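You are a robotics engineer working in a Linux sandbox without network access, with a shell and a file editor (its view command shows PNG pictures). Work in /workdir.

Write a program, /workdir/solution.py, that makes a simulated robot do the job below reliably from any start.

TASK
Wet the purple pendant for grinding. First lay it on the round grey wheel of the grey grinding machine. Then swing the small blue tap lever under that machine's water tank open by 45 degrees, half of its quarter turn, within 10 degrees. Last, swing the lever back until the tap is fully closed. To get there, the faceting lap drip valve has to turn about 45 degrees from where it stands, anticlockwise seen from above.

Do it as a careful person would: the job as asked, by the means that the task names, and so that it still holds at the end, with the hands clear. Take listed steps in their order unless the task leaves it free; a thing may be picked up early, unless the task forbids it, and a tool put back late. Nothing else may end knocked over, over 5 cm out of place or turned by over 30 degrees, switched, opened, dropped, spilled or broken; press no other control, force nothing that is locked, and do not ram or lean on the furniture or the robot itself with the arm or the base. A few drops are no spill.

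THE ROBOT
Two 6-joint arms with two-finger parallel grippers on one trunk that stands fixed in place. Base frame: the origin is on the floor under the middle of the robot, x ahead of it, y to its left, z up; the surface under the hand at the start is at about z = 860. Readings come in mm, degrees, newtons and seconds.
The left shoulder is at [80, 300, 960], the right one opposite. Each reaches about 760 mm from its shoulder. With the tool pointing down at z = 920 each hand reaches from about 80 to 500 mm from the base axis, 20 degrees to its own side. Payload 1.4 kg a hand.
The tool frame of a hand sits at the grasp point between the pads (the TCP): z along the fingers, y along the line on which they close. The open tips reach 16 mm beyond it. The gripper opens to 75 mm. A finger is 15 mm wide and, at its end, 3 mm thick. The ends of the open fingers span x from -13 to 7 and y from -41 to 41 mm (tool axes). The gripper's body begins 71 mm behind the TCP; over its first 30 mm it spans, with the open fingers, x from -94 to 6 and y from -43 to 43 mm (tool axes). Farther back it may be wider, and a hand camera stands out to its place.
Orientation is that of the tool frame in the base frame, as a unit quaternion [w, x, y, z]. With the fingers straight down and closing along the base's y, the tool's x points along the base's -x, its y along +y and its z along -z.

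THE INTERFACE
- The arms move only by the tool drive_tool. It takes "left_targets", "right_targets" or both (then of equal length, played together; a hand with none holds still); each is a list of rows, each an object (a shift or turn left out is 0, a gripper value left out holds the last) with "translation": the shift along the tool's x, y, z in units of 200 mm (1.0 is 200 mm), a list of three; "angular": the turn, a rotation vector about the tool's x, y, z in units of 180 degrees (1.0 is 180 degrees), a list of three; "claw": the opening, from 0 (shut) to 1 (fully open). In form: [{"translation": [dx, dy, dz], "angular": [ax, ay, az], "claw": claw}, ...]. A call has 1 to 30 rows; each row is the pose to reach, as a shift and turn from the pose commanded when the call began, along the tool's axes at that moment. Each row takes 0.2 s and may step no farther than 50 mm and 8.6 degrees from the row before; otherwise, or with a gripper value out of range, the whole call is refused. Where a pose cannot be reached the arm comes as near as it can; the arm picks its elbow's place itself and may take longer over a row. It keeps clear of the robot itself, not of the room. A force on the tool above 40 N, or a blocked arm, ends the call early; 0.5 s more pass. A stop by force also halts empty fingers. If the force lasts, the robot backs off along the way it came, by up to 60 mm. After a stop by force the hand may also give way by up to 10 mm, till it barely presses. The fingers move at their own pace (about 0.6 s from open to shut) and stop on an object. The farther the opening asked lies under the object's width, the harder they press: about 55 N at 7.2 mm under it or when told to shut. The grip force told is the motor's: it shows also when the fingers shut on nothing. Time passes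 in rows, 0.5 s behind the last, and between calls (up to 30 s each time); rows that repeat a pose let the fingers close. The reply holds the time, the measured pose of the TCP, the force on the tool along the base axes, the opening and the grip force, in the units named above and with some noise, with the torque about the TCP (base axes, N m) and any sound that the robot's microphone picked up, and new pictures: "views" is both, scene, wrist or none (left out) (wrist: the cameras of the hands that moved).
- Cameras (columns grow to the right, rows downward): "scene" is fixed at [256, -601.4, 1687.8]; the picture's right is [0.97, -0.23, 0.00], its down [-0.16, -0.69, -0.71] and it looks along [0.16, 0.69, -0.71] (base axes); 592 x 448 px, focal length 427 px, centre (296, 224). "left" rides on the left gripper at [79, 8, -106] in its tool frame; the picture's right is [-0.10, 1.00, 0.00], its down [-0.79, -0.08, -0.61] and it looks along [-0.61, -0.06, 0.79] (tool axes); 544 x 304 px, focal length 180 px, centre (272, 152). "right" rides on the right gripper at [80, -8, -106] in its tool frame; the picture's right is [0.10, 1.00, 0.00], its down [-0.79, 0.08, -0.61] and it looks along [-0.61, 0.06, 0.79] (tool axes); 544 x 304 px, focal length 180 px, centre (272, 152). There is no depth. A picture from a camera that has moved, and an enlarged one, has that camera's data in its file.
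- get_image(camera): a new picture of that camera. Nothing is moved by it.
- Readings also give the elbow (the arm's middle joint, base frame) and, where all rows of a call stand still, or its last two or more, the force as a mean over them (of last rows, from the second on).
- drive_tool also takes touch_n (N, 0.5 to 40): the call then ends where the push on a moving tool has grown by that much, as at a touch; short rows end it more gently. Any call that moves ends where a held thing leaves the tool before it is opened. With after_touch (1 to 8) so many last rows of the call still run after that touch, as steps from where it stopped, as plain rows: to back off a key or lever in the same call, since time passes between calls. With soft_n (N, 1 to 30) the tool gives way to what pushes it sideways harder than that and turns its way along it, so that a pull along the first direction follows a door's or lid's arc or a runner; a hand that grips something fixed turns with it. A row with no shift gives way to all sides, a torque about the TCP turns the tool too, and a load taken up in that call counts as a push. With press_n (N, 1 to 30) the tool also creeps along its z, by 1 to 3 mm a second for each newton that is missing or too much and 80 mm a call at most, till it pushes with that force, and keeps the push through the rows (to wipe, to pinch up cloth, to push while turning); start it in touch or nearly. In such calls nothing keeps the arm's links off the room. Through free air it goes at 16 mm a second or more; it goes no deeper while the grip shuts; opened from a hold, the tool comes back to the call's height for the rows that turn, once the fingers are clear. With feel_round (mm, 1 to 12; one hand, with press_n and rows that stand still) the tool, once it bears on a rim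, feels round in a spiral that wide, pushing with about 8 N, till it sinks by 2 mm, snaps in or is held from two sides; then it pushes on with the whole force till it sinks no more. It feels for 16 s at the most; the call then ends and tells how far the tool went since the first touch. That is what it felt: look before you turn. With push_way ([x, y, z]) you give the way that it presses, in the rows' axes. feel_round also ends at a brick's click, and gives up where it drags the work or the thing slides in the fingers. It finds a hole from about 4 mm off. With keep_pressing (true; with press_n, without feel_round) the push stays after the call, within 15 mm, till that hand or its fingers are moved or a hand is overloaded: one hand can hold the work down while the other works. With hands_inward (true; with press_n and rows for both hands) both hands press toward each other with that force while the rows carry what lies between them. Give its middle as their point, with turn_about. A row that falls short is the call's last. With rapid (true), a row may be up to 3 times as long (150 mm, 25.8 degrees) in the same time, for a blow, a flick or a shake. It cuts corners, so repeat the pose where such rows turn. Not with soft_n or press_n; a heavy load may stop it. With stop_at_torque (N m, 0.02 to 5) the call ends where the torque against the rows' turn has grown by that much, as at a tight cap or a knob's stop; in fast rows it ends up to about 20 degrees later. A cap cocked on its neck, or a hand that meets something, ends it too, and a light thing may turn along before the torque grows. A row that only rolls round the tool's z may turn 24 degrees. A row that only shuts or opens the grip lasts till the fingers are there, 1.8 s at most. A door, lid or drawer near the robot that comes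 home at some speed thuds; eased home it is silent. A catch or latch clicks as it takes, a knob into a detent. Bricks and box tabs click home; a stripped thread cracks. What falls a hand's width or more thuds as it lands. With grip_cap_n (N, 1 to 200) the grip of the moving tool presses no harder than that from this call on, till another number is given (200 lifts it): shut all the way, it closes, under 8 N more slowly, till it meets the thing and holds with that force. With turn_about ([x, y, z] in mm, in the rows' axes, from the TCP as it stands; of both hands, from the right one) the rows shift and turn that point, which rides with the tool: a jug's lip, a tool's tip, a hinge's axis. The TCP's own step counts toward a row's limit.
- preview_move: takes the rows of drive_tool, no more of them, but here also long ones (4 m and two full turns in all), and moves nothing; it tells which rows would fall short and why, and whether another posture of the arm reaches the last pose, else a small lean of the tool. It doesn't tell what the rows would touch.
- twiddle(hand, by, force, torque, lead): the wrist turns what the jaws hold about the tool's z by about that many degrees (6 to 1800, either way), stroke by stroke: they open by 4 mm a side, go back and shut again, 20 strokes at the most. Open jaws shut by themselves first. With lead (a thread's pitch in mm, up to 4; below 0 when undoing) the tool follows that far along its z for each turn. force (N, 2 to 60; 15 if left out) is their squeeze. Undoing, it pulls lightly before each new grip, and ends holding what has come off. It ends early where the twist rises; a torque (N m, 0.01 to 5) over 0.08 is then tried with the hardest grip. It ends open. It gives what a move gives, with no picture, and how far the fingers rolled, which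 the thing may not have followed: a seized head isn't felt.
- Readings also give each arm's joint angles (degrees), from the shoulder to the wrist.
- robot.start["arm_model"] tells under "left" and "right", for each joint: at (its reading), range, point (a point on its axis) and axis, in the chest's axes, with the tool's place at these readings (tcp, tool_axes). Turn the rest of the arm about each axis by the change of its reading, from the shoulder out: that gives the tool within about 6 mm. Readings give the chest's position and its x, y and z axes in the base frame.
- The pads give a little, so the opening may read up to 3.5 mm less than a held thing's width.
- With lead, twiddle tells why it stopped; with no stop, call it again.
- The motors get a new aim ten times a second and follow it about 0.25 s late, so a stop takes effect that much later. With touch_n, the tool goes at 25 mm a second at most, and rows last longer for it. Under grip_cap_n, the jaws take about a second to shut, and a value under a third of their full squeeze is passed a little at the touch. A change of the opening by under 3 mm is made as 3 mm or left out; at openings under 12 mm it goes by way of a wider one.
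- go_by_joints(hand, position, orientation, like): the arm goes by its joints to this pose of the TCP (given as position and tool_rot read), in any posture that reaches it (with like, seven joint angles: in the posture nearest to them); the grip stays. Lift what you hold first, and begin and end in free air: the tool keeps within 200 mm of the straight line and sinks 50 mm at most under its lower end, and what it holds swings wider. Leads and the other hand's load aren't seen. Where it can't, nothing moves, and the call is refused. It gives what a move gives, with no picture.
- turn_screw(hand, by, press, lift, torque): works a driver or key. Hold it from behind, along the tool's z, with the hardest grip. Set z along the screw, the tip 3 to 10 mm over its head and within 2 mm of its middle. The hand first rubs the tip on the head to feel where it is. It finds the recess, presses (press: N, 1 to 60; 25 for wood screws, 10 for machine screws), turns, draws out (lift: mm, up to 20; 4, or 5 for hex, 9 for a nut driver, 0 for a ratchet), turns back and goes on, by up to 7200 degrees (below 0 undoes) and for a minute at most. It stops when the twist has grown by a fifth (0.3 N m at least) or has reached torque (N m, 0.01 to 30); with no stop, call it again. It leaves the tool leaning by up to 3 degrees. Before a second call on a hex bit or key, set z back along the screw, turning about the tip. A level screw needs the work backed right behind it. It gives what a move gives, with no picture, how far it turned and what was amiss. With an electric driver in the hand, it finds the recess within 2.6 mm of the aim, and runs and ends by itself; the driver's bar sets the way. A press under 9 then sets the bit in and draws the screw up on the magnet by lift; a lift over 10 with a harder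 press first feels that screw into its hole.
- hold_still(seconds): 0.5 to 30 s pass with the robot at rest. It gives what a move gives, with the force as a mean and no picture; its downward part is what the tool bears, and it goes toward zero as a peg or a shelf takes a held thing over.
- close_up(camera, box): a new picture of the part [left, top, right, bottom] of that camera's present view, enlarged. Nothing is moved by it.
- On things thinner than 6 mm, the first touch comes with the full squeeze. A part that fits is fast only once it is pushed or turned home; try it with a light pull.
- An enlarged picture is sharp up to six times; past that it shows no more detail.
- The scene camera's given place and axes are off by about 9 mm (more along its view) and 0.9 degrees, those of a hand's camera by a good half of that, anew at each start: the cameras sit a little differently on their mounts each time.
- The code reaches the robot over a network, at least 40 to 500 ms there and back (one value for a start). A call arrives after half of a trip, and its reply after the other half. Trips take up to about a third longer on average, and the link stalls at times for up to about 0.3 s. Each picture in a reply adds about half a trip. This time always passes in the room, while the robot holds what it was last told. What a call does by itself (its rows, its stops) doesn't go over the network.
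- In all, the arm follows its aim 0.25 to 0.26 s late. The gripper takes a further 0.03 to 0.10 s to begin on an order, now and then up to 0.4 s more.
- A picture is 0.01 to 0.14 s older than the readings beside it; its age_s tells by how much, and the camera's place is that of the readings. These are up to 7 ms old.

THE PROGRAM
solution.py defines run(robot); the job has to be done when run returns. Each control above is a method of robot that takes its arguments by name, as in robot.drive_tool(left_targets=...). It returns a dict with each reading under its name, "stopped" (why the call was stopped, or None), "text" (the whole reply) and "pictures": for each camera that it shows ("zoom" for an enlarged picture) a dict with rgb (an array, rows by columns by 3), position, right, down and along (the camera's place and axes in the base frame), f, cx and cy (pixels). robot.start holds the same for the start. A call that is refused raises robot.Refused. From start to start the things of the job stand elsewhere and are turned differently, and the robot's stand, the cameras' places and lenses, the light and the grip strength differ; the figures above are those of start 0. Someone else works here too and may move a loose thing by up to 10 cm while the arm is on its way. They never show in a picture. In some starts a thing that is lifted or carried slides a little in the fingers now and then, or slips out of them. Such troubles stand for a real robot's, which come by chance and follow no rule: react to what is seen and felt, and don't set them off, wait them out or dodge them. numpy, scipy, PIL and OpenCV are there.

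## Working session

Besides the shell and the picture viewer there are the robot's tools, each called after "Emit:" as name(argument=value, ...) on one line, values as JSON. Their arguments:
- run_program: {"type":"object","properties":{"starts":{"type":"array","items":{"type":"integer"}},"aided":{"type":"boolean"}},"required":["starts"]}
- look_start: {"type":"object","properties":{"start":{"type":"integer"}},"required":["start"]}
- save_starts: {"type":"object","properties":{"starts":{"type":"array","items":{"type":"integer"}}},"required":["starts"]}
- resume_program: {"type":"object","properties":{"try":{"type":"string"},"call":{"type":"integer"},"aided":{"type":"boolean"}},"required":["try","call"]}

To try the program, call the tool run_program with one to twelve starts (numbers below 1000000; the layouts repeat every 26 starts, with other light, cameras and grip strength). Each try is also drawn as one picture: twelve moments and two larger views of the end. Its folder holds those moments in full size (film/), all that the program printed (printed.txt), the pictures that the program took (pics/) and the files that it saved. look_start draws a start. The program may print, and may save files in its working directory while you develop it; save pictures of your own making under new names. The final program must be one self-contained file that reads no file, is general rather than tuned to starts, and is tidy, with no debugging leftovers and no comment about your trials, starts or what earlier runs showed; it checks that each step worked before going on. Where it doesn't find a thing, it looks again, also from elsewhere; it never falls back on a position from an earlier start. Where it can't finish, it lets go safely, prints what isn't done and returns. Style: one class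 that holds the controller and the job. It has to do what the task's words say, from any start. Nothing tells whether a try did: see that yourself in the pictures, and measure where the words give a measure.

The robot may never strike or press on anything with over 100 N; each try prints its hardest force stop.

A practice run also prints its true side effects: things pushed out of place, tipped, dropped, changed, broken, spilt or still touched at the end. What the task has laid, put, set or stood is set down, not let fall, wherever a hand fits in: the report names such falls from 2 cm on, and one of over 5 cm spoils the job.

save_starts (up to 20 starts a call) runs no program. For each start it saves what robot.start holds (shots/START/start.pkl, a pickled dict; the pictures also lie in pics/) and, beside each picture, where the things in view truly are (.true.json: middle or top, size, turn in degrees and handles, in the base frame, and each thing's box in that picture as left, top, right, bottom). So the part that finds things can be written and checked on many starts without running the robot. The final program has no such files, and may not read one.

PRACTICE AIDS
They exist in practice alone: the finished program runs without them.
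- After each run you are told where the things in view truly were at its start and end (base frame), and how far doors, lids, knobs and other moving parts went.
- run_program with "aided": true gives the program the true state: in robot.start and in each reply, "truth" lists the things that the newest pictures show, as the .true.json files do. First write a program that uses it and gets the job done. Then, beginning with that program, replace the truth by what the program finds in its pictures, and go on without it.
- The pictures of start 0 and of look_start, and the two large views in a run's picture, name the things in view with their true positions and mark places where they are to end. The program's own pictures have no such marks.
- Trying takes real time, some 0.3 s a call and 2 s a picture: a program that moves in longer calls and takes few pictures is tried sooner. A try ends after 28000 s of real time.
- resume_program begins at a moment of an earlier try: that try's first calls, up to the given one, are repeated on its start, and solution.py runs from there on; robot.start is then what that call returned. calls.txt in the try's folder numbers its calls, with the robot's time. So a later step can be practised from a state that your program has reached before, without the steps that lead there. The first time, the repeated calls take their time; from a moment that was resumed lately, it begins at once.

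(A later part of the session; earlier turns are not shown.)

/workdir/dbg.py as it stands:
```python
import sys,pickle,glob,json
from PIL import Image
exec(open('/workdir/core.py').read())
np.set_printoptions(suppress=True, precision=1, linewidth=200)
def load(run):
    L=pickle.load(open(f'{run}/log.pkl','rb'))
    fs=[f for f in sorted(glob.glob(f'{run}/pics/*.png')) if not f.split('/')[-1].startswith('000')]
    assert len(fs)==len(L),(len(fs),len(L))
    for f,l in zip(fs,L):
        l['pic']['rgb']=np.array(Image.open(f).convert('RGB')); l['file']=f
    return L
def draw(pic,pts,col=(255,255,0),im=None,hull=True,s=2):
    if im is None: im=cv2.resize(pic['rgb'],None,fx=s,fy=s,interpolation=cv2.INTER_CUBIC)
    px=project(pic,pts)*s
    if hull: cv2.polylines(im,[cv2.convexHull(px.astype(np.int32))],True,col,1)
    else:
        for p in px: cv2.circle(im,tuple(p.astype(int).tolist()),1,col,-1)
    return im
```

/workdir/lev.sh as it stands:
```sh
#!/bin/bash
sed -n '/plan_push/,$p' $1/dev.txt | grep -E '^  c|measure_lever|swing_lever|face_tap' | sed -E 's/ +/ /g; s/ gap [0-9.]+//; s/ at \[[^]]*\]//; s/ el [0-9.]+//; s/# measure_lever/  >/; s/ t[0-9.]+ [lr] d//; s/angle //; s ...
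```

Emit:
run_program(starts=[18,12,1,23,10,15], aided=true)

```text
start 18: the program ran to its end; ended at 150 s after 156 calls; force stops 0; side effects: lap drip is still touched; picture: runs/012_start18/film.png
truly, at the start (base frame, mm): dull pendant middle [378.0, 187.0, 867.0], turned -86.0 degrees; faceting lap wheel middle [710.0, 110.0, 947.0], turned to 0.0 degrees (shut 0.0, open 360.0); faceting lap drip valve middle [775.0, 185.0, 1045.0], turned to 0.0 degrees (shut 0.0, open 90.0); faceting lap power switch middle [528.0, 220.0, 946.0], turned to -28.0 degrees (shut -28.0, open 28.0); dop stick middle [460.0, -115.0, 918.0], turned 90.0 degrees; dull pendant middle [497.0, 490.0, 867.0], turned 90.0 degrees; bead drill power switch middle [538.0, -470.0, 926.0], turned to -28.0 degrees (shut -28.0, open 28.0); dop stick middle [555.0, -115.0, 918.0], turned 90.0 degrees; dull pendant middle [592.0, 490.0, 867.0], turned 90.0 degrees; coolant bottle middle [694.0, 355.0, 921.0], turned -90.0 degrees; machine bench second drawer middle [507.0, 50.0, 755.0], slid to 0.0 (shut 0.0, open 320.0); dull pendant middle [592.0, 550.0, 867.0], turned 90.0 degrees; drill bits tin middle [792.0, -355.0, 887.0], turned -78.0 degrees
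truly, at the end (base frame, mm): dull pendant middle [673.0, 121.0, 961.0], turned -84.0 degrees; faceting lap wheel middle [710.0, 110.0, 947.0], turned to -2.8 degrees (shut 0.0, open 360.0); faceting lap drip valve middle [775.0, 185.0, 1045.0], turned to 0.7 degrees (shut 0.0, open 90.0); coolant cap middle [694.0, 355.0, 978.0], turned -90.0 degrees; fine grit tin middle [792.0, 335.0, 887.0], turned -112.0 degrees; coolant bottle middle [694.0, 355.0, 921.0], turned -90.0 degrees; coarse grit tin middle [890.0, 335.0, 887.0], turned -112.0 degrees; faceting lap power switch middle [528.0, 220.0, 946.0], turned to -28.0 degrees (shut -28.0, open 28.0); bead drill power switch middle [538.0, -470.0, 926.0], turned to -28.0 degrees (shut -28.0, open 28.0); faceting lap cord middle [850.0, -68.0, 883.0]; faceting lap plug middle [948.0, -90.0, 1000.0], turned -90.0 degrees; shell disc middle [460.0, -745.0, 863.0], turned 90.0 degrees; bead drill ram middle [670.0, -550.0, 1055.0], slid to -0.0 (shut 0.0, open 35.0); bead drill chuck middle [670.0, -550.0, 998.0], turned to 0.0 degrees (shut 0.0, open 360.0); bead drill lever middle [634.0, -623.0, 1193.0], turned to -0.0 degrees (shut 0.0, open 60.0); dop stick middle [555.0, -115.0, 918.0], turned 90.0 degrees
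truly, parts that move: faceting lap wheel turns from 0 (shut) to 360 (open) degrees: 0 at the start, -2.8 to 0 on the way, -2.8 at the end; faceting lap drip valve turns from 0 (shut) to 90 (open) degrees: 0 at the start, 0 to 47.8 on the way, 0.7 at the end; faceting lap power switch turns from -28 (shut) to 28 (open) degrees: -28 at the start, -28 to -28 on the way, -28 at the end; bead drill power switch turns from -28 (shut) to 28 (open) degrees: -28 at the start, -28 to -28 on the way, -28 at the end; machine bench second drawer slides from 0 (shut) to 320 (open) mm: 0 at the start, 0 to 0 on the way, 0 at the end; bead drill ram slides from 0 (shut) to 35 (open) mm: -0 at the start, -0 to -0 on the way, -0 at the end; bead drill chuck turns from 0 (shut) to 360 (open) degrees: 0 at the start, 0 to 0 on the way, 0 at the end; bead drill lever turns from 0 (shut) to 60 (open) degrees: -0 at the start, -0 to -0 on the way, -0 at the end
Stopped: the hand's camera doesn't show the tap lever. Not done: close the tap.

start 12: the program ran to its end; ended at 148 s after 142 calls; force stops 0; side effects: none; picture: runs/012_start12/film.png
truly, at the start (base frame, mm): dull pendant middle [453.0, 250.0, 867.0], turned -68.0 degrees; faceting lap wheel middle [672.0, 474.0, 947.0], turned to 0.0 degrees (shut 0.0, open 360.0); faceting lap drip valve middle [665.0, 573.0, 1045.0], turned to 0.0 degrees (shut 0.0, open 90.0); faceting lap power switch middle [466.0, 423.0, 946.0], turned to -28.0 degrees (shut -28.0, open 28.0); dull pendant middle [317.0, 475.0, 867.0], turned 135.0 degrees; machine bench second drawer middle [571.0, 288.0, 755.0], slid to 0.0 (shut 0.0, open 320.0); dull pendant middle [384.0, 542.0, 867.0], turned 135.0 degrees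; dull pendant middle [342.0, 585.0, 867.0], turned 135.0 degrees; dop stick middle [654.0, 138.0, 918.0], turned 135.0 degrees; dop stick middle [721.0, 205.0, 918.0], turned 135.0 degrees; coolant bottle middle [487.0, 636.0, 921.0], turned -45.0 degrees; coolant cap middle [487.0, 636.0, 978.0], turned -45.0 degrees; fine grit tin middle [571.0, 691.0, 887.0], turned -67.0 degrees
truly, at the end (base frame, mm): dull pendant middle [639.0, 468.0, 961.0], turned -53.0 degrees; faceting lap wheel middle [672.0, 474.0, 947.0], turned to -1.4 degrees (shut 0.0, open 360.0); faceting lap drip valve middle [665.0, 573.0, 1045.0], turned to 0.0 degrees (shut 0.0, open 90.0); coolant cap middle [487.0, 636.0, 978.0], turned -45.0 degrees; fine grit tin middle [571.0, 691.0, 887.0], turned -67.0 degrees; coolant bottle middle [487.0, 636.0, 921.0], turned -45.0 degrees; faceting lap power switch middle [466.0, 423.0, 946.0], turned to -28.0 degrees (shut -28.0, open 28.0); coarse grit tin middle [640.0, 760.0, 887.0], turned -67.0 degrees; dull pendant middle [384.0, 542.0, 867.0], turned 135.0 degrees; faceting lap cord middle [897.0, 446.0, 883.0]; faceting lap plug middle [982.0, 501.0, 1000.0], turned -45.0 degrees; dull pendant middle [342.0, 585.0, 867.0], turned 135.0 degrees; dull pendant middle [317.0, 475.0, 867.0], turned 135.0 degrees; dop stick middle [721.0, 205.0, 918.0], turned 135.0 degrees; machine bench second drawer middle [571.0, 288.0, 755.0], slid to 0.0 (shut 0.0, open 320.0); bead tumbler plug middle [511.0, 971.0, 1000.0], turned -45.0 degrees
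truly, parts that move: faceting lap wheel turns from 0 (shut) to 360 (open) degrees: 0 at the start, -1.4 to 0 on the way, -1.4 at the end; faceting lap drip valve turns from 0 (shut) to 90 (open) degrees: 0 at the start, 0 to 44.9 on the way, 0 at the end; faceting lap power switch turns from -28 (shut) to 28 (open) degrees: -28 at the start, -28 to -28 on the way, -28 at the end; machine bench second drawer slides from 0 (shut) to 320 (open) mm: 0 at the start, 0 to 0 on the way, 0 at the end
Stopped: the hand met something at the tap. Not done: close the tap.

start 1: the program ran to its end; ended at 45 s after 34 calls; force stops 0; side effects: none; picture: runs/012_start1/film.png
truly, at the start (base frame, mm): dull pendant middle [494.0, 223.0, 867.0], turned -107.0 degrees; faceting lap wheel middle [601.0, 544.0, 947.0], turned to 0.0 degrees (shut 0.0, open 360.0); faceting lap drip valve middle [594.0, 643.0, 1045.0], turned to 0.0 degrees (shut 0.0, open 90.0); machine bench second drawer middle [500.0, 359.0, 755.0], slid to 0.0 (shut 0.0, open 320.0); dop stick middle [583.0, 209.0, 918.0], turned 135.0 degrees; dop stick middle [651.0, 276.0, 918.0], turned 135.0 degrees; dull pendant middle [280.0, 646.0, 867.0], turned 135.0 degrees; coolant bottle middle [416.0, 706.0, 921.0], turned -45.0 degrees; coolant cap middle [416.0, 706.0, 978.0], turned -45.0 degrees; dull pendant middle [238.0, 689.0, 867.0], turned 135.0 degrees
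truly, at the end (base frame, mm): dull pendant middle [494.0, 221.0, 867.0], turned -107.0 degrees; faceting lap wheel middle [601.0, 544.0, 947.0], turned to 0.0 degrees (shut 0.0, open 360.0); faceting lap drip valve middle [594.0, 643.0, 1045.0], turned to 0.0 degrees (shut 0.0, open 90.0); dop stick middle [583.0, 209.0, 918.0], turned 135.0 degrees; dop stick middle [651.0, 276.0, 918.0], turned 135.0 degrees; machine bench second drawer middle [500.0, 359.0, 755.0], slid to 0.0 (shut 0.0, open 320.0); faceting lap power switch middle [395.0, 494.0, 946.0], turned to -28.0 degrees (shut -28.0, open 28.0)
truly, parts that move: faceting lap wheel turns from 0 (shut) to 360 (open) degrees: 0 at the start, 0 to 0 on the way, 0 at the end; faceting lap drip valve turns from 0 (shut) to 90 (open) degrees: 0 at the start, 0 to 0 on the way, 0 at the end; machine bench second drawer slides from 0 (shut) to 320 (open) mm: 0 at the start, 0 to 0 on the way, 0 at the end; faceting lap power switch turns from -28 (shut) to 28 (open) degrees: -28 at the start, -28 to -28 on the way, -28 at the end; bead drill power switch turns from -28 (shut) to 28 (open) degrees: -28 at the start, -28 to -28 on the way, -28 at the end
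Stopped: the hand's camera doesn't show the wheel clearly. Not done: lay the pendant on the wheel; open the tap by 45 degrees; close the tap.

start 23: the program ran to its end; ended at 111 s after 122 calls; force stops 0; side effects: lap drip is still touched; picture: runs/012_start23/film.png
truly, at the start (base frame, mm): dull pendant middle [376.0, -58.0, 867.0], turned 91.0 degrees; faceting lap wheel middle [660.0, 110.0, 947.0], turned to 0.0 degrees (shut 0.0, open 360.0); faceting lap drip valve middle [725.0, 185.0, 1045.0], turned to 0.0 degrees (shut 0.0, open 90.0); dull pendant middle [410.0, 420.0, 867.0], turned 90.0 degrees; dop stick middle [410.0, -115.0, 918.0], turned 90.0 degrees; bead drill power switch middle [488.0, -470.0, 926.0], turned to -28.0 degrees (shut -28.0, open 28.0); faceting lap power switch middle [478.0, 220.0, 946.0], turned to -28.0 degrees (shut -28.0, open 28.0); dop stick middle [505.0, -115.0, 918.0], turned 90.0 degrees; dull pendant middle [505.0, 480.0, 867.0], turned 90.0 degrees; machine bench second drawer middle [457.0, 50.0, 755.0], slid to 0.0 (shut 0.0, open 320.0); drill bits tin middle [742.0, -355.0, 887.0], turned -78.0 degrees; bead drill chuck middle [620.0, -550.0, 998.0], turned to 0.0 degrees (shut 0.0, open 360.0); bead drill ram middle [620.0, -550.0, 1055.0], slid to -0.0 (shut 0.0, open 35.0); fine grit tin middle [742.0, 335.0, 887.0], turned -112.0 degrees; drill oil bottle middle [840.0, -355.0, 921.0], turned -97.0 degrees
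truly, at the end (base frame, mm): dull pendant middle [631.0, 124.0, 961.0], turned 138.0 degrees; faceting lap wheel middle [660.0, 110.0, 947.0], turned to -1.6 degrees (shut 0.0, open 360.0); faceting lap drip valve middle [725.0, 185.0, 1045.0], turned to 5.2 degrees (shut 0.0, open 90.0); coolant cap middle [644.0, 355.0, 978.0], turned -90.0 degrees; fine grit tin middle [742.0, 335.0, 887.0], turned -112.0 degrees; coolant bottle middle [644.0, 355.0, 921.0], turned -90.0 degrees; bead drill power switch middle [488.0, -470.0, 926.0], turned to -28.0 degrees (shut -28.0, open 28.0); coarse grit tin middle [840.0, 335.0, 887.0], turned -112.0 degrees; faceting lap power switch middle [478.0, 220.0, 946.0], turned to -28.0 degrees (shut -28.0, open 28.0); bead drill ram middle [620.0, -550.0, 1055.0], slid to -0.0 (shut 0.0, open 35.0); bead drill chuck middle [620.0, -550.0, 998.0], turned to 0.0 degrees (shut 0.0, open 360.0); faceting lap cord middle [800.0, -68.0, 883.0]; shell disc middle [410.0, -745.0, 863.0], turned 90.0 degrees; faceting lap plug middle [898.0, -90.0, 1000.0], turned -90.0 degrees; bead drill lever middle [584.0, -623.0, 1193.0], turned to -0.0 degrees (shut 0.0, open 60.0); dop stick middle [410.0, -115.0, 918.0], turned 90.0 degrees
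truly, parts that move: faceting lap wheel turns from 0 (shut) to 360 (open) degrees: 0 at the start, -1.6 to 0.1 on the way, -1.6 at the end; faceting lap drip valve turns from 0 (shut) to 90 (open) degrees: 0 at the start, 0 to 43.4 on the way, 5.2 at the end; bead drill power switch turns from -28 (shut) to 28 (open) degrees: -28 at the start, -28 to -28 on the way, -28 at the end; faceting lap power switch turns from -28 (shut) to 28 (open) degrees: -28 at the start, -28 to -28 on the way, -28 at the end; machine bench second drawer slides from 0 (shut) to 320 (open) mm: 0 at the start, 0 to 0 on the way, 0 at the end; bead drill chuck turns from 0 (shut) to 360 (open) degrees: 0 at the start, 0 to 0 on the way, 0 at the end; bead drill ram slides from 0 (shut) to 35 (open) mm: -0 at the start, -0 to -0 on the way, -0 at the end; bead drill lever turns from 0 (shut) to 60 (open) degrees: -0 at the start, -0 to -0 on the way, -0 at the end
Stopped: the hand's camera doesn't show the tap lever. Not done: close the tap.

start 10: the program ran to its end; ended at 187 s after 145 calls; force stops 0; side effects: none; picture: runs/012_start10/film.png
truly, at the start (base frame, mm): dull pendant middle [336.0, -204.0, 867.0], turned 48.0 degrees; faceting lap wheel middle [660.0, 10.0, 947.0], turned to 0.0 degrees (shut 0.0, open 360.0); faceting lap drip valve middle [725.0, 85.0, 1045.0], turned to 0.0 degrees (shut 0.0, open 90.0); dull pendant middle [410.0, 229.0, 867.0], turned 90.0 degrees; dop stick middle [410.0, -215.0, 918.0], turned 90.0 degrees; dull pendant middle [505.0, 289.0, 867.0], turned 90.0 degrees; dull pendant middle [505.0, 229.0, 867.0], turned 90.0 degrees; dop stick middle [505.0, -215.0, 918.0], turned 90.0 degrees; faceting lap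 power switch middle [478.0, 120.0, 946.0], turned to -28.0 degrees (shut -28.0, open 28.0); coolant bottle middle [644.0, 255.0, 921.0], turned -90.0 degrees; coolant cap middle [644.0, 255.0, 978.0], turned -90.0 degrees; machine bench second drawer middle [457.0, -50.0, 755.0], slid to 0.0 (shut 0.0, open 320.0); fine grit tin middle [742.0, 235.0, 887.0], turned -112.0 degrees; drill bits tin middle [742.0, -455.0, 887.0], turned -78.0 degrees; faceting lap cord middle [800.0, -168.0, 883.0]; bead drill chuck middle [620.0, -650.0, 998.0], turned to 0.0 degrees (shut 0.0, open 360.0)
truly, at the end (base frame, mm): dull pendant middle [623.0, 24.0, 961.0], turned 50.0 degrees; faceting lap wheel middle [660.0, 10.0, 947.0], turned to 2.3 degrees (shut 0.0, open 360.0); faceting lap drip valve middle [725.0, 85.0, 1045.0], turned to 0.0 degrees (shut 0.0, open 90.0); dull pendant middle [505.0, 289.0, 867.0], turned 90.0 degrees; faceting lap power switch middle [478.0, 120.0, 946.0], turned to -28.0 degrees (shut -28.0, open 28.0); dull pendant middle [505.0, 229.0, 867.0], turned 90.0 degrees; bead drill power switch middle [488.0, -570.0, 926.0], turned to -28.0 degrees (shut -28.0, open 28.0); coolant cap middle [644.0, 255.0, 978.0], turned -90.0 degrees; dop stick middle [410.0, -215.0, 918.0], turned 90.0 degrees; coolant bottle middle [644.0, 255.0, 921.0], turned -90.0 degrees; dop stick middle [505.0, -215.0, 918.0], turned 90.0 degrees; bead drill ram middle [620.0, -650.0, 1055.0], slid to -0.0 (shut 0.0, open 35.0); bead drill chuck middle [620.0, -650.0, 998.0], turned to 0.0 degrees (shut 0.0, open 360.0); bead drill lever middle [584.0, -723.0, 1193.0], turned to -0.0 degrees (shut 0.0, open 60.0); fine grit tin middle [742.0, 235.0, 887.0], turned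 -112.0 degrees; shell disc middle [410.0, -845.0, 863.0], turned 90.0 degrees
truly, parts that move: faceting lap wheel turns from 0 (shut) to 360 (open) degrees: 0 at the start, 0 to 2.3 on the way, 2.3 at the end; faceting lap drip valve turns from 0 (shut) to 90 (open) degrees: 0 at the start, 0 to 45.2 on the way, 0 at the end; faceting lap power switch turns from -28 (shut) to 28 (open) degrees: -28 at the start, -28 to -28 on the way, -28 at the end; machine bench second drawer slides from 0 (shut) to 320 (open) mm: 0 at the start, 0 to 0 on the way, 0 at the end; bead drill chuck turns from 0 (shut) to 360 (open) degrees: 0 at the start, 0 to 0 on the way, 0 at the end; bead drill ram slides from 0 (shut) to 35 (open) mm: -0 at the start, -0 to -0 on the way, -0 at the end; bead drill power switch turns from -28 (shut) to 28 (open) degrees: -28 at the start, -28 to -28 on the way, -28 at the end; bead drill lever turns from 0 (shut) to 60 (open) degrees: -0 at the start, -0 to -0 on the way, -0 at the end

start 15: the program ran to its end; ended at 106 s after 120 calls; force stops 0; side effects: lap drip is still touched; picture: runs/012_start15/film.png
truly, at the start (base frame, mm): dull pendant middle [362.0, 289.0, 867.0], turned -83.0 degrees; faceting lap wheel middle [660.0, 110.0, 947.0], turned to 0.0 degrees (shut 0.0, open 360.0); faceting lap drip valve middle [725.0, 185.0, 1045.0], turned to 0.0 degrees (shut 0.0, open 90.0); dull pendant middle [410.0, 538.0, 867.0], turned 90.0 degrees; dop stick middle [410.0, -115.0, 918.0], turned 90.0 degrees; bead drill power switch middle [488.0, -470.0, 926.0], turned to -28.0 degrees (shut -28.0, open 28.0); dop stick middle [505.0, -115.0, 918.0], turned 90.0 degrees; dull pendant middle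 [505.0, 598.0, 867.0], turned 90.0 degrees; dull pendant middle [505.0, 538.0, 867.0], turned 90.0 degrees; bead tumbler start button middle [486.0, 750.0, 928.0], slid to -0.0 (shut 0.0, open 6.0); bead tumbler timer dial middle [486.0, 810.0, 932.0], turned to 0.0 degrees (shut 0.0, open 180.0); bead tumbler power switch middle [478.0, 875.0, 936.0], turned to -28.0 degrees (shut -28.0, open 28.0); machine bench second drawer middle [457.0, 50.0, 755.0], slid to 0.0 (shut 0.0, open 320.0); faceting lap power switch middle [478.0, 220.0, 946.0], turned to -28.0 degrees (shut -28.0, open 28.0)
truly, at the end (base frame, mm): dull pendant middle [628.0, 118.0, 961.0], turned -84.0 degrees; faceting lap wheel middle [660.0, 110.0, 947.0], turned to -0.0 degrees (shut 0.0, open 360.0); faceting lap drip valve middle [725.0, 185.0, 1045.0], turned to -0.0 degrees (shut 0.0, open 90.0); coolant cap middle [644.0, 355.0, 978.0], turned -90.0 degrees; fine grit tin middle [742.0, 335.0, 887.0], turned -112.0 degrees; coolant bottle middle [644.0, 355.0, 921.0], turned -90.0 degrees; bead drill power switch middle [488.0, -470.0, 926.0], turned to -28.0 degrees (shut -28.0, open 28.0); coarse grit tin middle [840.0, 335.0, 887.0], turned -112.0 degrees; faceting lap power switch middle [478.0, 220.0, 946.0], turned to -28.0 degrees (shut -28.0, open 28.0); bead drill ram middle [620.0, -550.0, 1055.0], slid to -0.0 (shut 0.0, open 35.0); faceting lap cord middle [800.0, -68.0, 883.0]; bead drill chuck middle [620.0, -550.0, 998.0], turned to 0.0 degrees (shut 0.0, open 360.0); shell disc middle [410.0, -745.0, 863.0], turned 90.0 degrees; faceting lap plug middle [898.0, -90.0, 1000.0], turned -90.0 degrees; bead drill lever middle [584.0, -623.0, 1193.0], turned to -0.0 degrees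 (shut 0.0, open 60.0); shell disc middle [505.0, -745.0, 863.0], turned 90.0 degrees
truly, parts that move: faceting lap wheel turns from 0 (shut) to 360 (open) degrees: 0 at the start, 0 to 0 on the way, -0 at the end; faceting lap drip valve turns from 0 (shut) to 90 (open) degrees: 0 at the start, 0 to 45.6 on the way, -0 at the end; bead drill power switch turns from -28 (shut) to 28 (open) degrees: -28 at the start, -28 to -28 on the way, -28 at the end; bead tumbler start button slides from 0 (shut) to 6 (open) mm: -0 at the start, -0 to -0 on the way, -0 at the end; bead tumbler timer dial turns from 0 (shut) to 180 (open) degrees: 0 at the start, 0 to 0 on the way, 0 at the end; bead tumbler power switch turns from -28 (shut) to 28 (open) degrees: -28 at the start, -28 to -28 on the way, -28 at the end; machine bench second drawer slides from 0 (shut) to 320 (open) mm: 0 at the start, 0 to 0 on the way, 0 at the end; faceting lap power switch turns from -28 (shut) to 28 (open) degrees: -28 at the start, -28 to -28 on the way, -28 at the end
Stopped: the hand's camera doesn't show the tap lever. Not done: close the tap.
```

```bash
cd /workdir; for s in 18 23 15; do echo == $s; ./lev.sh runs/012_start$s | tail -n 14 | cut -c1-200; echo; tail -n 5 runs/012_start$s/dev.txt | cut -c1-200; done; echo == 12;  ./lev.sh runs/012_start12 | tail -n 22 | cut -c1-260; echo; echo == 1; tail -n 16 runs/012_start1/dev.txt | cut -c1-200; cat showfit.py
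```

```text
== 18
 c128 [0.2 2.9 -3.2] err [0.4 1.5 -1.1] F [-6.2, 0.5, -0.1]   > 46.6 true 47.8 tip [-27.1 16.8 0.4]
 c130 [7.5 -1.5 -1.3] err [0.3 0.4 -1.4] F [-9.2, 0.9, -2.1]   > 46.6 true 47.8 tip [-19.6 16.8 -1.3]
 c132 [1.9 -0.6 0.9] err [] F [-7.2, 0.7, -1.6]   > 46.6 true 47.8 tip [-17.6 16.4 -0.8]
 c134 [2. 0. 0.2] err [] F [-8.9, 0.5, -1.5]   > 46.4 true 47.5 tip [-16.3 16.5 -0.3]
 c136 [2. -0.1 0.3] err [] F [-11.4, 2.0, -0.9]   > 46.2 true 47.5 tip [-16.4 16.8 -0.2]
 c138 [2.4 2.5 -0.2] err [] F [-12.2, 1.5, -0.6]   > 46.2 true 47.5 tip [-16.3 16.7 -0.3]
 c140 [2.2 1.1 0. ] err [] F [-15.5, 3.0, -0.2]   > 46.1 true 47.5 tip [-16.2 16.6 -0.3]
 c142 [2.8 4.7 -0.1] err [] F [-18.4, 0.9, 0.3]   > 46.1 true 47.4 tip [-15.9 16.3 -0.5]
 c144 [2.9 5.3 0.2] err [] F [-20.4, 0.1, 2.5]   > 43.4 true 45.0 tip [-15.5 17.3 -0.5]
 c146 [2.2 1. -0. ] err [] F [-14.7, 1.6, 1.7]   > 23.6 true 24.8 tip [-10.8 22.6 -0.4]
 c148 [0.7 -8.2 0.2] err [] F [-13.6, 1.7, 1.5]   > 14.0 true 14.8 tip [-7.6 24.1 -0.6]
 c150 [1. -3.4 0.2] err [] F [-15.3, 3.2, 0.8]   > 8.9 true 9.8 tip [-5.7 24.7 -0.6]
 c152 [1.1 -2.6 -0.1] err [] F [-14.7, 2.1, 0.5]   > 4.6 true 5.8 tip [-4.6 25.6 -0.5]
 c154 [1.1 -2.5 0. ] err [] F [-14.6, 1.9, 0.8] 

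# measure_lever  angle 4.6 true 5.8 tip [-4.6 25.6 -0.5]
  c154 t149.5 l d [ 1.1 -2.5  0. ] at [ 756.8  205.6 1056.5] err [] F [-14.6, 1.9, 0.8] gap 0.0 el 55.0  
       fit_solid pic 65 ([ 838.   114.1 1027.7], R[-1.1  0.1 -4.5], 0.42)
       fit_solid pic 66 ([ 849.2   99.6 1024.2], R[ -0.6   0.1 -14.9], 0.45)
# let_go  
== 23
# swing_lever 
 c97 [2.9 18.8 -1.1] err [-0.6 -0.5 1.6] F [3.0, -2.1, -0.3] 
 c98 [9.8 -0.5 -9. ] err [1.2 -0.5 1.1] F [-9.1, 0.5, -1.6]   > 43.2 true 43.4 tip [-26.2 16.5 2.4]
 c100 [6.5 0.2 -3.9] err [0.2 0.4 -0.9] F [-3.2, -0.2, 0.2]   > 43.2 true 43.4 tip [-19. 16.8 -0.9]
 c102 [2. -0. 0.7] err [] F [-7.4, -0.1, -1.6]   > 43.2 true 43.4 tip [-16.8 16.6 2. ]
 c104 [3.1 6.8 0.6] err [] F [-8.2, -1.2, -0.1]   > 42.8 true 42.9 tip [-15.5 18.6 2. ]
 c106 [1.6 -2.8 0.1] err [] F [-11.1, 1.0, -0.5]   > 42.9 true 42.9 tip [-15.6 18.6 2. ]
 c108 [2.3 1.9 0.2] err [] F [-11.1, 1.7, 1.0]   > 42.8 true 42.9 tip [-15.5 18.7 2. ]
 c110 [2. -0.1 0.1] err [] F [-13.9, 1.5, 0.5]   > 42.8 true 42.9 tip [-15.3 18.4 1.9]
 c112 [2.5 3. 0.3] err [] F [-15.3, 0.3, -0.4]   > 42.8 true 42.8 tip [-15.3 18.4 1.9]
 c114 [2.2 1.1 0.1] err [] F [-19.6, 1.0, 0.5]   > 42.7 true 42.8 tip [-15.2 18.3 1.8]
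 c116 [2.7 4.2 0.2] err [] F [-15.3, 0.9, 1.4]   > 22.9 true 23.0 tip [-10.9 24.1 2. ]
 c118 [0.7 -8.2 0. ] err [] F [-14.1, 3.1, 1.5]   > 12.5 true 12.4 tip [-7.3 25.6 1.8]
 c120 [0.2 -8.1 -0.2] err [] F [-16.4, 2.9, -0.1] 

# measure_lever  angle 12.5 true 12.4 tip [-7.3 25.6  1.8]
  c120 t110.8 l d [ 0.2 -8.1 -0.2] at [ 711.5  210.  1040.8] err [] F [-16.4, 2.9, -0.1] gap 0.0 el 71.0  
       fit_solid pic 52 ([813.2 102.1 998.3], R[ -0.7   0.3 -14.7], 0.21)
       fit_solid pic 53 ([820.   94.7 994.6], R[ -0.4   0.1 -14.1], 0.38)
# let_go  
== 15
 c92 [7.6 -0.2 -13.4] err [-0.3 0.5 0.5] F [-6.3, 0.9, -1.2]   > 44.7 true 45.6 tip [-27.6 17. 2. ]
 c94 [7.9 -0.6 -2. ] err [-0.2 -0.1 -1.5] F [-5.5, 0.1, -1.2]   > 44.6 true 45.6 tip [-20.4 16.8 -1.5]
 c96 [2. -0.1 1.1] err [] F [-5.3, 0.4, -1.9]   > 44.4 true 45.6 tip [-18.4 17.3 1.2]
 c98 [2. -0.3 0.6] err [] F [-6.4, 1.5, -0.8]   > 44.5 true 45.6 tip [-17.5 17.2 1.3]
 c100 [2.2 1.1 -0. ] err [] F [-9.9, 2.0, -0.3]   > 44.5 true 45.6 tip [-17.5 17.3 1.4]
 c102 [2.8 4.3 -0.1] err [] F [-12.2, 0.7, -0.1]   > 44.3 true 45.6 tip [-17.5 17.4 1.4]
 c104 [2.5 2.6 0.1] err [] F [-14.9, 0.2, -0.8]   > 44.4 true 45.5 tip [-17.3 17.1 1.3]
 c106 [2.8 4.3 -0.1] err [] F [-18.4, 0.5, 1.2]   > 44.3 true 45.5 tip [-17.3 17.3 1.3]
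 c108 [2.7 3.9 -0.2] err [] F [-17.8, -0.8, 1.7]   > 43.2 true 44.2 tip [-17.2 17.8 1.4]
 c110 [1.7 -2.1 -0.3] err [] F [-16.3, 0.2, 1.0]   > 28.6 true 29.9 tip [-12.7 20.6 0.8]
 c112 [1.7 -2.1 0.8] err [] F [-14.3, 0.5, 1.4]   > 16.6 true 17.2 tip [-9.3 23.3 0.8]
 c114 [0.4 -6.5 -0. ] err [] F [-13.9, 2.3, 2.0]   > 7.9 true 8.6 tip [-6.4 24.5 0.8]
 c116 [0.9 -3.5 0. ] err [] F [-12.9, 1.9, 1.1]   > 1.8 true 2.4 tip [-4.5 25.5 1. ]
 c118 [0.8 -4.4 -0.3] err [] F [-13.8, 3.3, -0.1] 

       fit_solid pic 53 ([ 798.6  111.1 1025.2], R[ 0.1 -0.1  0.5], 0.49)
       fit_solid pic 53 ([ 720.8  184.8 1055.6], R[ 0.4 -0.3 -2.5], 0.22)
       fit_solid pic 54 ([ 781.1  128.  1032. ], R[ 0.1 -0.   2. ], 0.48)
       fit_solid pic 54 ([844.7  70.1 979.6], R[ 0.2 -0.  10.2], 0.27)
# let_go  
== 12
 c109 [1. -2.2 1.3] err [-0.8 -0.6 -1.8] F [-5.6, -1.7, -1.0] 
 c110 [0.7 1.8 1.7] err [1.1 0.9 -0.5] F [-3.0, -0.9, -0.6]   > 44.5 true 44.9 tip [-18.3 17.6 -1. ]
 c112 [1.9 0.6 0.7] err [] F [-4.5, -2.4, -1.1]   > 44.4 true 44.9 tip [-16.7 16.8 2.1]
 c114 [-0.7 6.3 0.4] err [] F [-7.6, -3.4, -1.8]   > 44.5 true 44.9 tip [-16.7 16.8 2.1]
 c116 [-1.6 8.1 0.3] err [] F [-8.4, -6.8, -0.1]   > 44.5 true 44.9 tip [-17.2 17.4 2.4]
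 c118 [-0.6 6.1 -0.5] err [] F [-10.8, -9.2, 0.7]   > 44.3 true 44.8 tip [-16.8 17.1 2.2]
 c120 [-1.6 8.1 0. ] err [] F [-9.2, -9.0, 1.3]   > 32.9 true 33.1 tip [-14.1 20.1 2. ]
 c122 [3.2 -2.2 0.6] err [] F [-13.3, -8.8, 0.2]   > 31.9 true 32.2 tip [-13.8 20.3 2.1]
 c124 [-1. 6.8 -0.1] err [] F [-10.3, -8.0, 1.4]   > 15.0 true 14.9 tip [-8.4 23.4 1.8]
 c126 [4.7 -6.6 0.3] err [] F [-10.8, -6.1, 0.3]   > 5.0 true 5.2 tip [-5.2 25. 1.9]
 c128 [4. -5. -0.1] err [] F [-11.8, -6.2, -0.3]   > -0.3 true -0.0 tip [-3.3 25.5 1.8]
 c130 [2.3 -1.4 0.1] err [] F [-12.6, -6.3, 0.0]   > -0.4 true -0.0 tip [-3.6 25.8 1.9]
 c132 [2.2 -1.2 -0.3] err [] F [-13.2, -6.0, 0.7]   > -1.0 true -0.0 tip [-41.6 64.8 20.4]
 c134 [-4.8 -1.3 1. ] err [] F [-1.2, -2.9, 3.6] 
 c135 [-17.5 -8.1 9.7] err [-0.3 -0.4 0.9] F [4.9, 2.1, 0.3] 
 c136 [14.1 14. -35.3] err [-1.7 -1.8 -4.7] F [-3.4, -0.7, -0.1] 
 c137 [2.5 2.1 8. ] err [0.5 0. 0.7] F [-5.3, -2.0, 0.0] 
 c138 [50.9 -52.5 -6.3] err [-35.5 30.7 -7.6] F [-19.0, -2.1, 0.8] 
 c139 [12.6 -19.6 -3.8] err [-34.9 28.3 -8.4] F [-20.6, -1.3, 3.2] 
 c140 [13.3 -19.9 -0.8] err [-33.9 26.8 -9. ] F [-15.4, -0.2, 6.4] 
 c141 [3.4 -7.8 4.5] err [-34.2 24.8 -9. ] F [-17.1, 0.7, 3.6] 
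 c142 [-6.5 -1.7 35.9] err [-39.6 19.2 -11.2] F [-4.4, -0.8, -0.4] stopped in row 8 (left hand): the arm was blocked (hand on something outside); the commanded pose is now the measured one ['stops so far: 1', 'stopped in row 8 (left hand): the arm was blocked 

== 1
# measure_pendant  centre-tip [-1.9 -0.4  6.1]
# close_in True 
  c25 t26.1 l d [0. 0. 0.] at [490.9 220.4 877.9] err [] F [-2.0, 0.2, 4.0] gap 36.1 el 122.4  
  c26 t27.9 l d [ 3.5  0.4 38.7] at [489.  221.2 899.7] err [-1.9  0.8 -3.2] F [0.3, -0.3, -3.0] gap 36.1 el 120.2  
# pick_up True 
# plan_laying (21.60, 45.00) 
  c27 t30.3 l d [ -2.7   0.7 120.6] at [ 488.5  222.5 1020.6] err [-0.5  1.3  0.6] F [0.0, 0.4, -2.4] gap 36.1 el 99.5  
  c28 t33.6 l d [-42.7 233.2   1.1] at [ 444.7  451.6 1027.7] err [-5.  -2.9 -2.3] F [-3.6, -1.4, -2.4] gap 36.1 el 102.0  
       fit_wheel pic 13 ([568.9 524.9 973.2], R[-1.2 -1.7  0. ], 0.42)
# measure_wheel  
  c30 t37.1 l d [  49.4 -236.2   -5.9] at [ 492.5  218.9 1022.6] err [ 3.2 -1.3  2.6] F [-3.3, 2.2, -2.4] gap 36.1 el 98.3  
  c31 t40.1 l d [   1.8    0.4 -139.2] at [497.5 217.  887.9] err [ 8.2 -3.2  9.8] F [0.9, 1.5, 1.2] gap 36.1 el 120.5  
  c32 t41.2 l d [-8.1  4.  -9.9] at [490.6 220.1 878.5] err [ 1.3 -0.1  0.4] F [1.4, -0.9, 1.5] gap 36.1 el 122.2  
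  c33 t42.8 l d [0. 0. 0.] at [490.6 218.9 878.7] err [] F [0.4, -1.4, 1.5] gap 64.1 el 122.1  
  c34 t44.7 l d [  0.6  -1.3 140.8] at [ 490.2  220.2 1006.8] err [ -0.4   1.3 -13.2] F [-0.9, -0.2, -2.7] gap 64.1 el 99.3  
# let_go  
# showfit.py run pic pic ...  : overlay the fits recorded in dev.txt
exec(open('/workdir/dbg.py').read())
import re
run=sys.argv[1]; L=load(run); txt=open(run+'/dev.txt').read()
ims=[]
for k in map(int,sys.argv[2:]):
    p=L[k]['pic']; im=p['rgb'].copy()
    for m in re.finditer(r'(fit_\w+) pic %d \(\[(.*?)\], R\[(.*?)\], ([\d.]+)'%k,txt):
        c=np.array(m[2].split(),float); R=Rotation.from_euler('xyz',np.array(m[3].split(),float),degrees=True).as_matrix()
        if m[1]=='fit_solid':
            blue=sum(b[0] for b in blobs(p,BLUE)[:1])>sum(b[0] for b in blobs(p,PURPLE)[:1]) and c[2]>1000
            draw(p,c+(LEVER_SHAPE if blue else PENDANT_SHAPE)@R.T,im=im,s=1)
            b=blobs(p,BLUE if blue else PURPLE,40,1.3)
            if b:
                for q in convex_outline(p,b[0][2])[::3]: cv2.circle(im,tuple(q.astype(int).tolist()),0,(0,255,0),-1)
        elif m[1]=='fit_wheel': draw(p,c+ring(WHEEL_RADIUS,100)@R.T,im=im,s=1,hull=False)
    if L[k]['cam']!='scene' and L[k]['state']:
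        h=L[k]['cam']; st=L[k]['state']; w,x,y,z=st[h+'_tool_rot']; R=Rotation.from_quat([x,y,z,w]).as_matrix()
        for sd in (1,-1):
            e=(FINGER_EDGE+[0,st[h+'_finger_gap']/2,0])*[1,sd,1]
            cv2.polylines(im,[project(p,st[h+'_position']+e@R.T).astype(np.int32)],False,(255,0,0),1)
    cv2.putText(im,str(k),(5,20),0,0.7,(255,255,255),2)
    ims.append(np.pad(im,((0,448-im.shape[0]),(0,592-im.shape[1]),(0,0)))[:(448 if any(L[int(a)]['cam']=='scene' for a in sys.argv[2:]) else 304)])
n=min(3,len(ims)) if len(ims)!=4 else 2
while len(ims)%n: ims.append(ims[0]*0)
Image.fromarray(np.vstack([np.hstack(ims[i:i+n]) for i in range(0,len(ims),n)])).save('a.png')
```

```bash
cd /workdir && python3 showfit.py runs/012_start18 63 64 65 66 && cp a.png m0.png && python3 showfit.py runs/012_start23 50 51 52 53 && cp a.png m1.png && python3 showfit.py runs/012_start1 0 13 && cp a.png m2.png; grep -n 'fit_solid\|measure_lever' runs/012_start23/dev.txt | tail -n 12
```

```text
159:       fit_solid pic 47 ([ 734.2  191.3 1032.8], R[ 0.4 -0.2 43.9], 0.89)
160:# measure_lever  angle 42.8 true 42.9 tip [-15.3  18.4   1.9]
162:       fit_solid pic 48 ([ 734.2  191.7 1032.8], R[ 0.4 -0.  43.9], 0.90)
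163:# measure_lever  angle 42.8 true 42.8 tip [-15.3  18.4   1.9]
165:       fit_solid pic 49 ([ 734.3  191.8 1032.8], R[ 0.5 -0.1 43.9], 0.89)
166:# measure_lever  angle 42.7 true 42.8 tip [-15.2  18.3   1.8]
168:       fit_solid pic 50 ([ 734.4  191.1 1032.8], R[ 0.   0.1 24. ], 0.70)
169:# measure_lever  angle 22.9 true 23.0 tip [-10.9  24.1   2. ]
171:       fit_solid pic 51 ([ 734.   190.7 1032.8], R[ 0.2  0.  13.6], 0.62)
172:# measure_lever  angle 12.5 true 12.4 tip [-7.3 25.6  1.8]
174:       fit_solid pic 52 ([813.2 102.1 998.3], R[ -0.7   0.3 -14.7], 0.21)
175:       fit_solid pic 53 ([820.   94.7 994.6], R[ -0.4   0.1 -14.1], 0.38)
```

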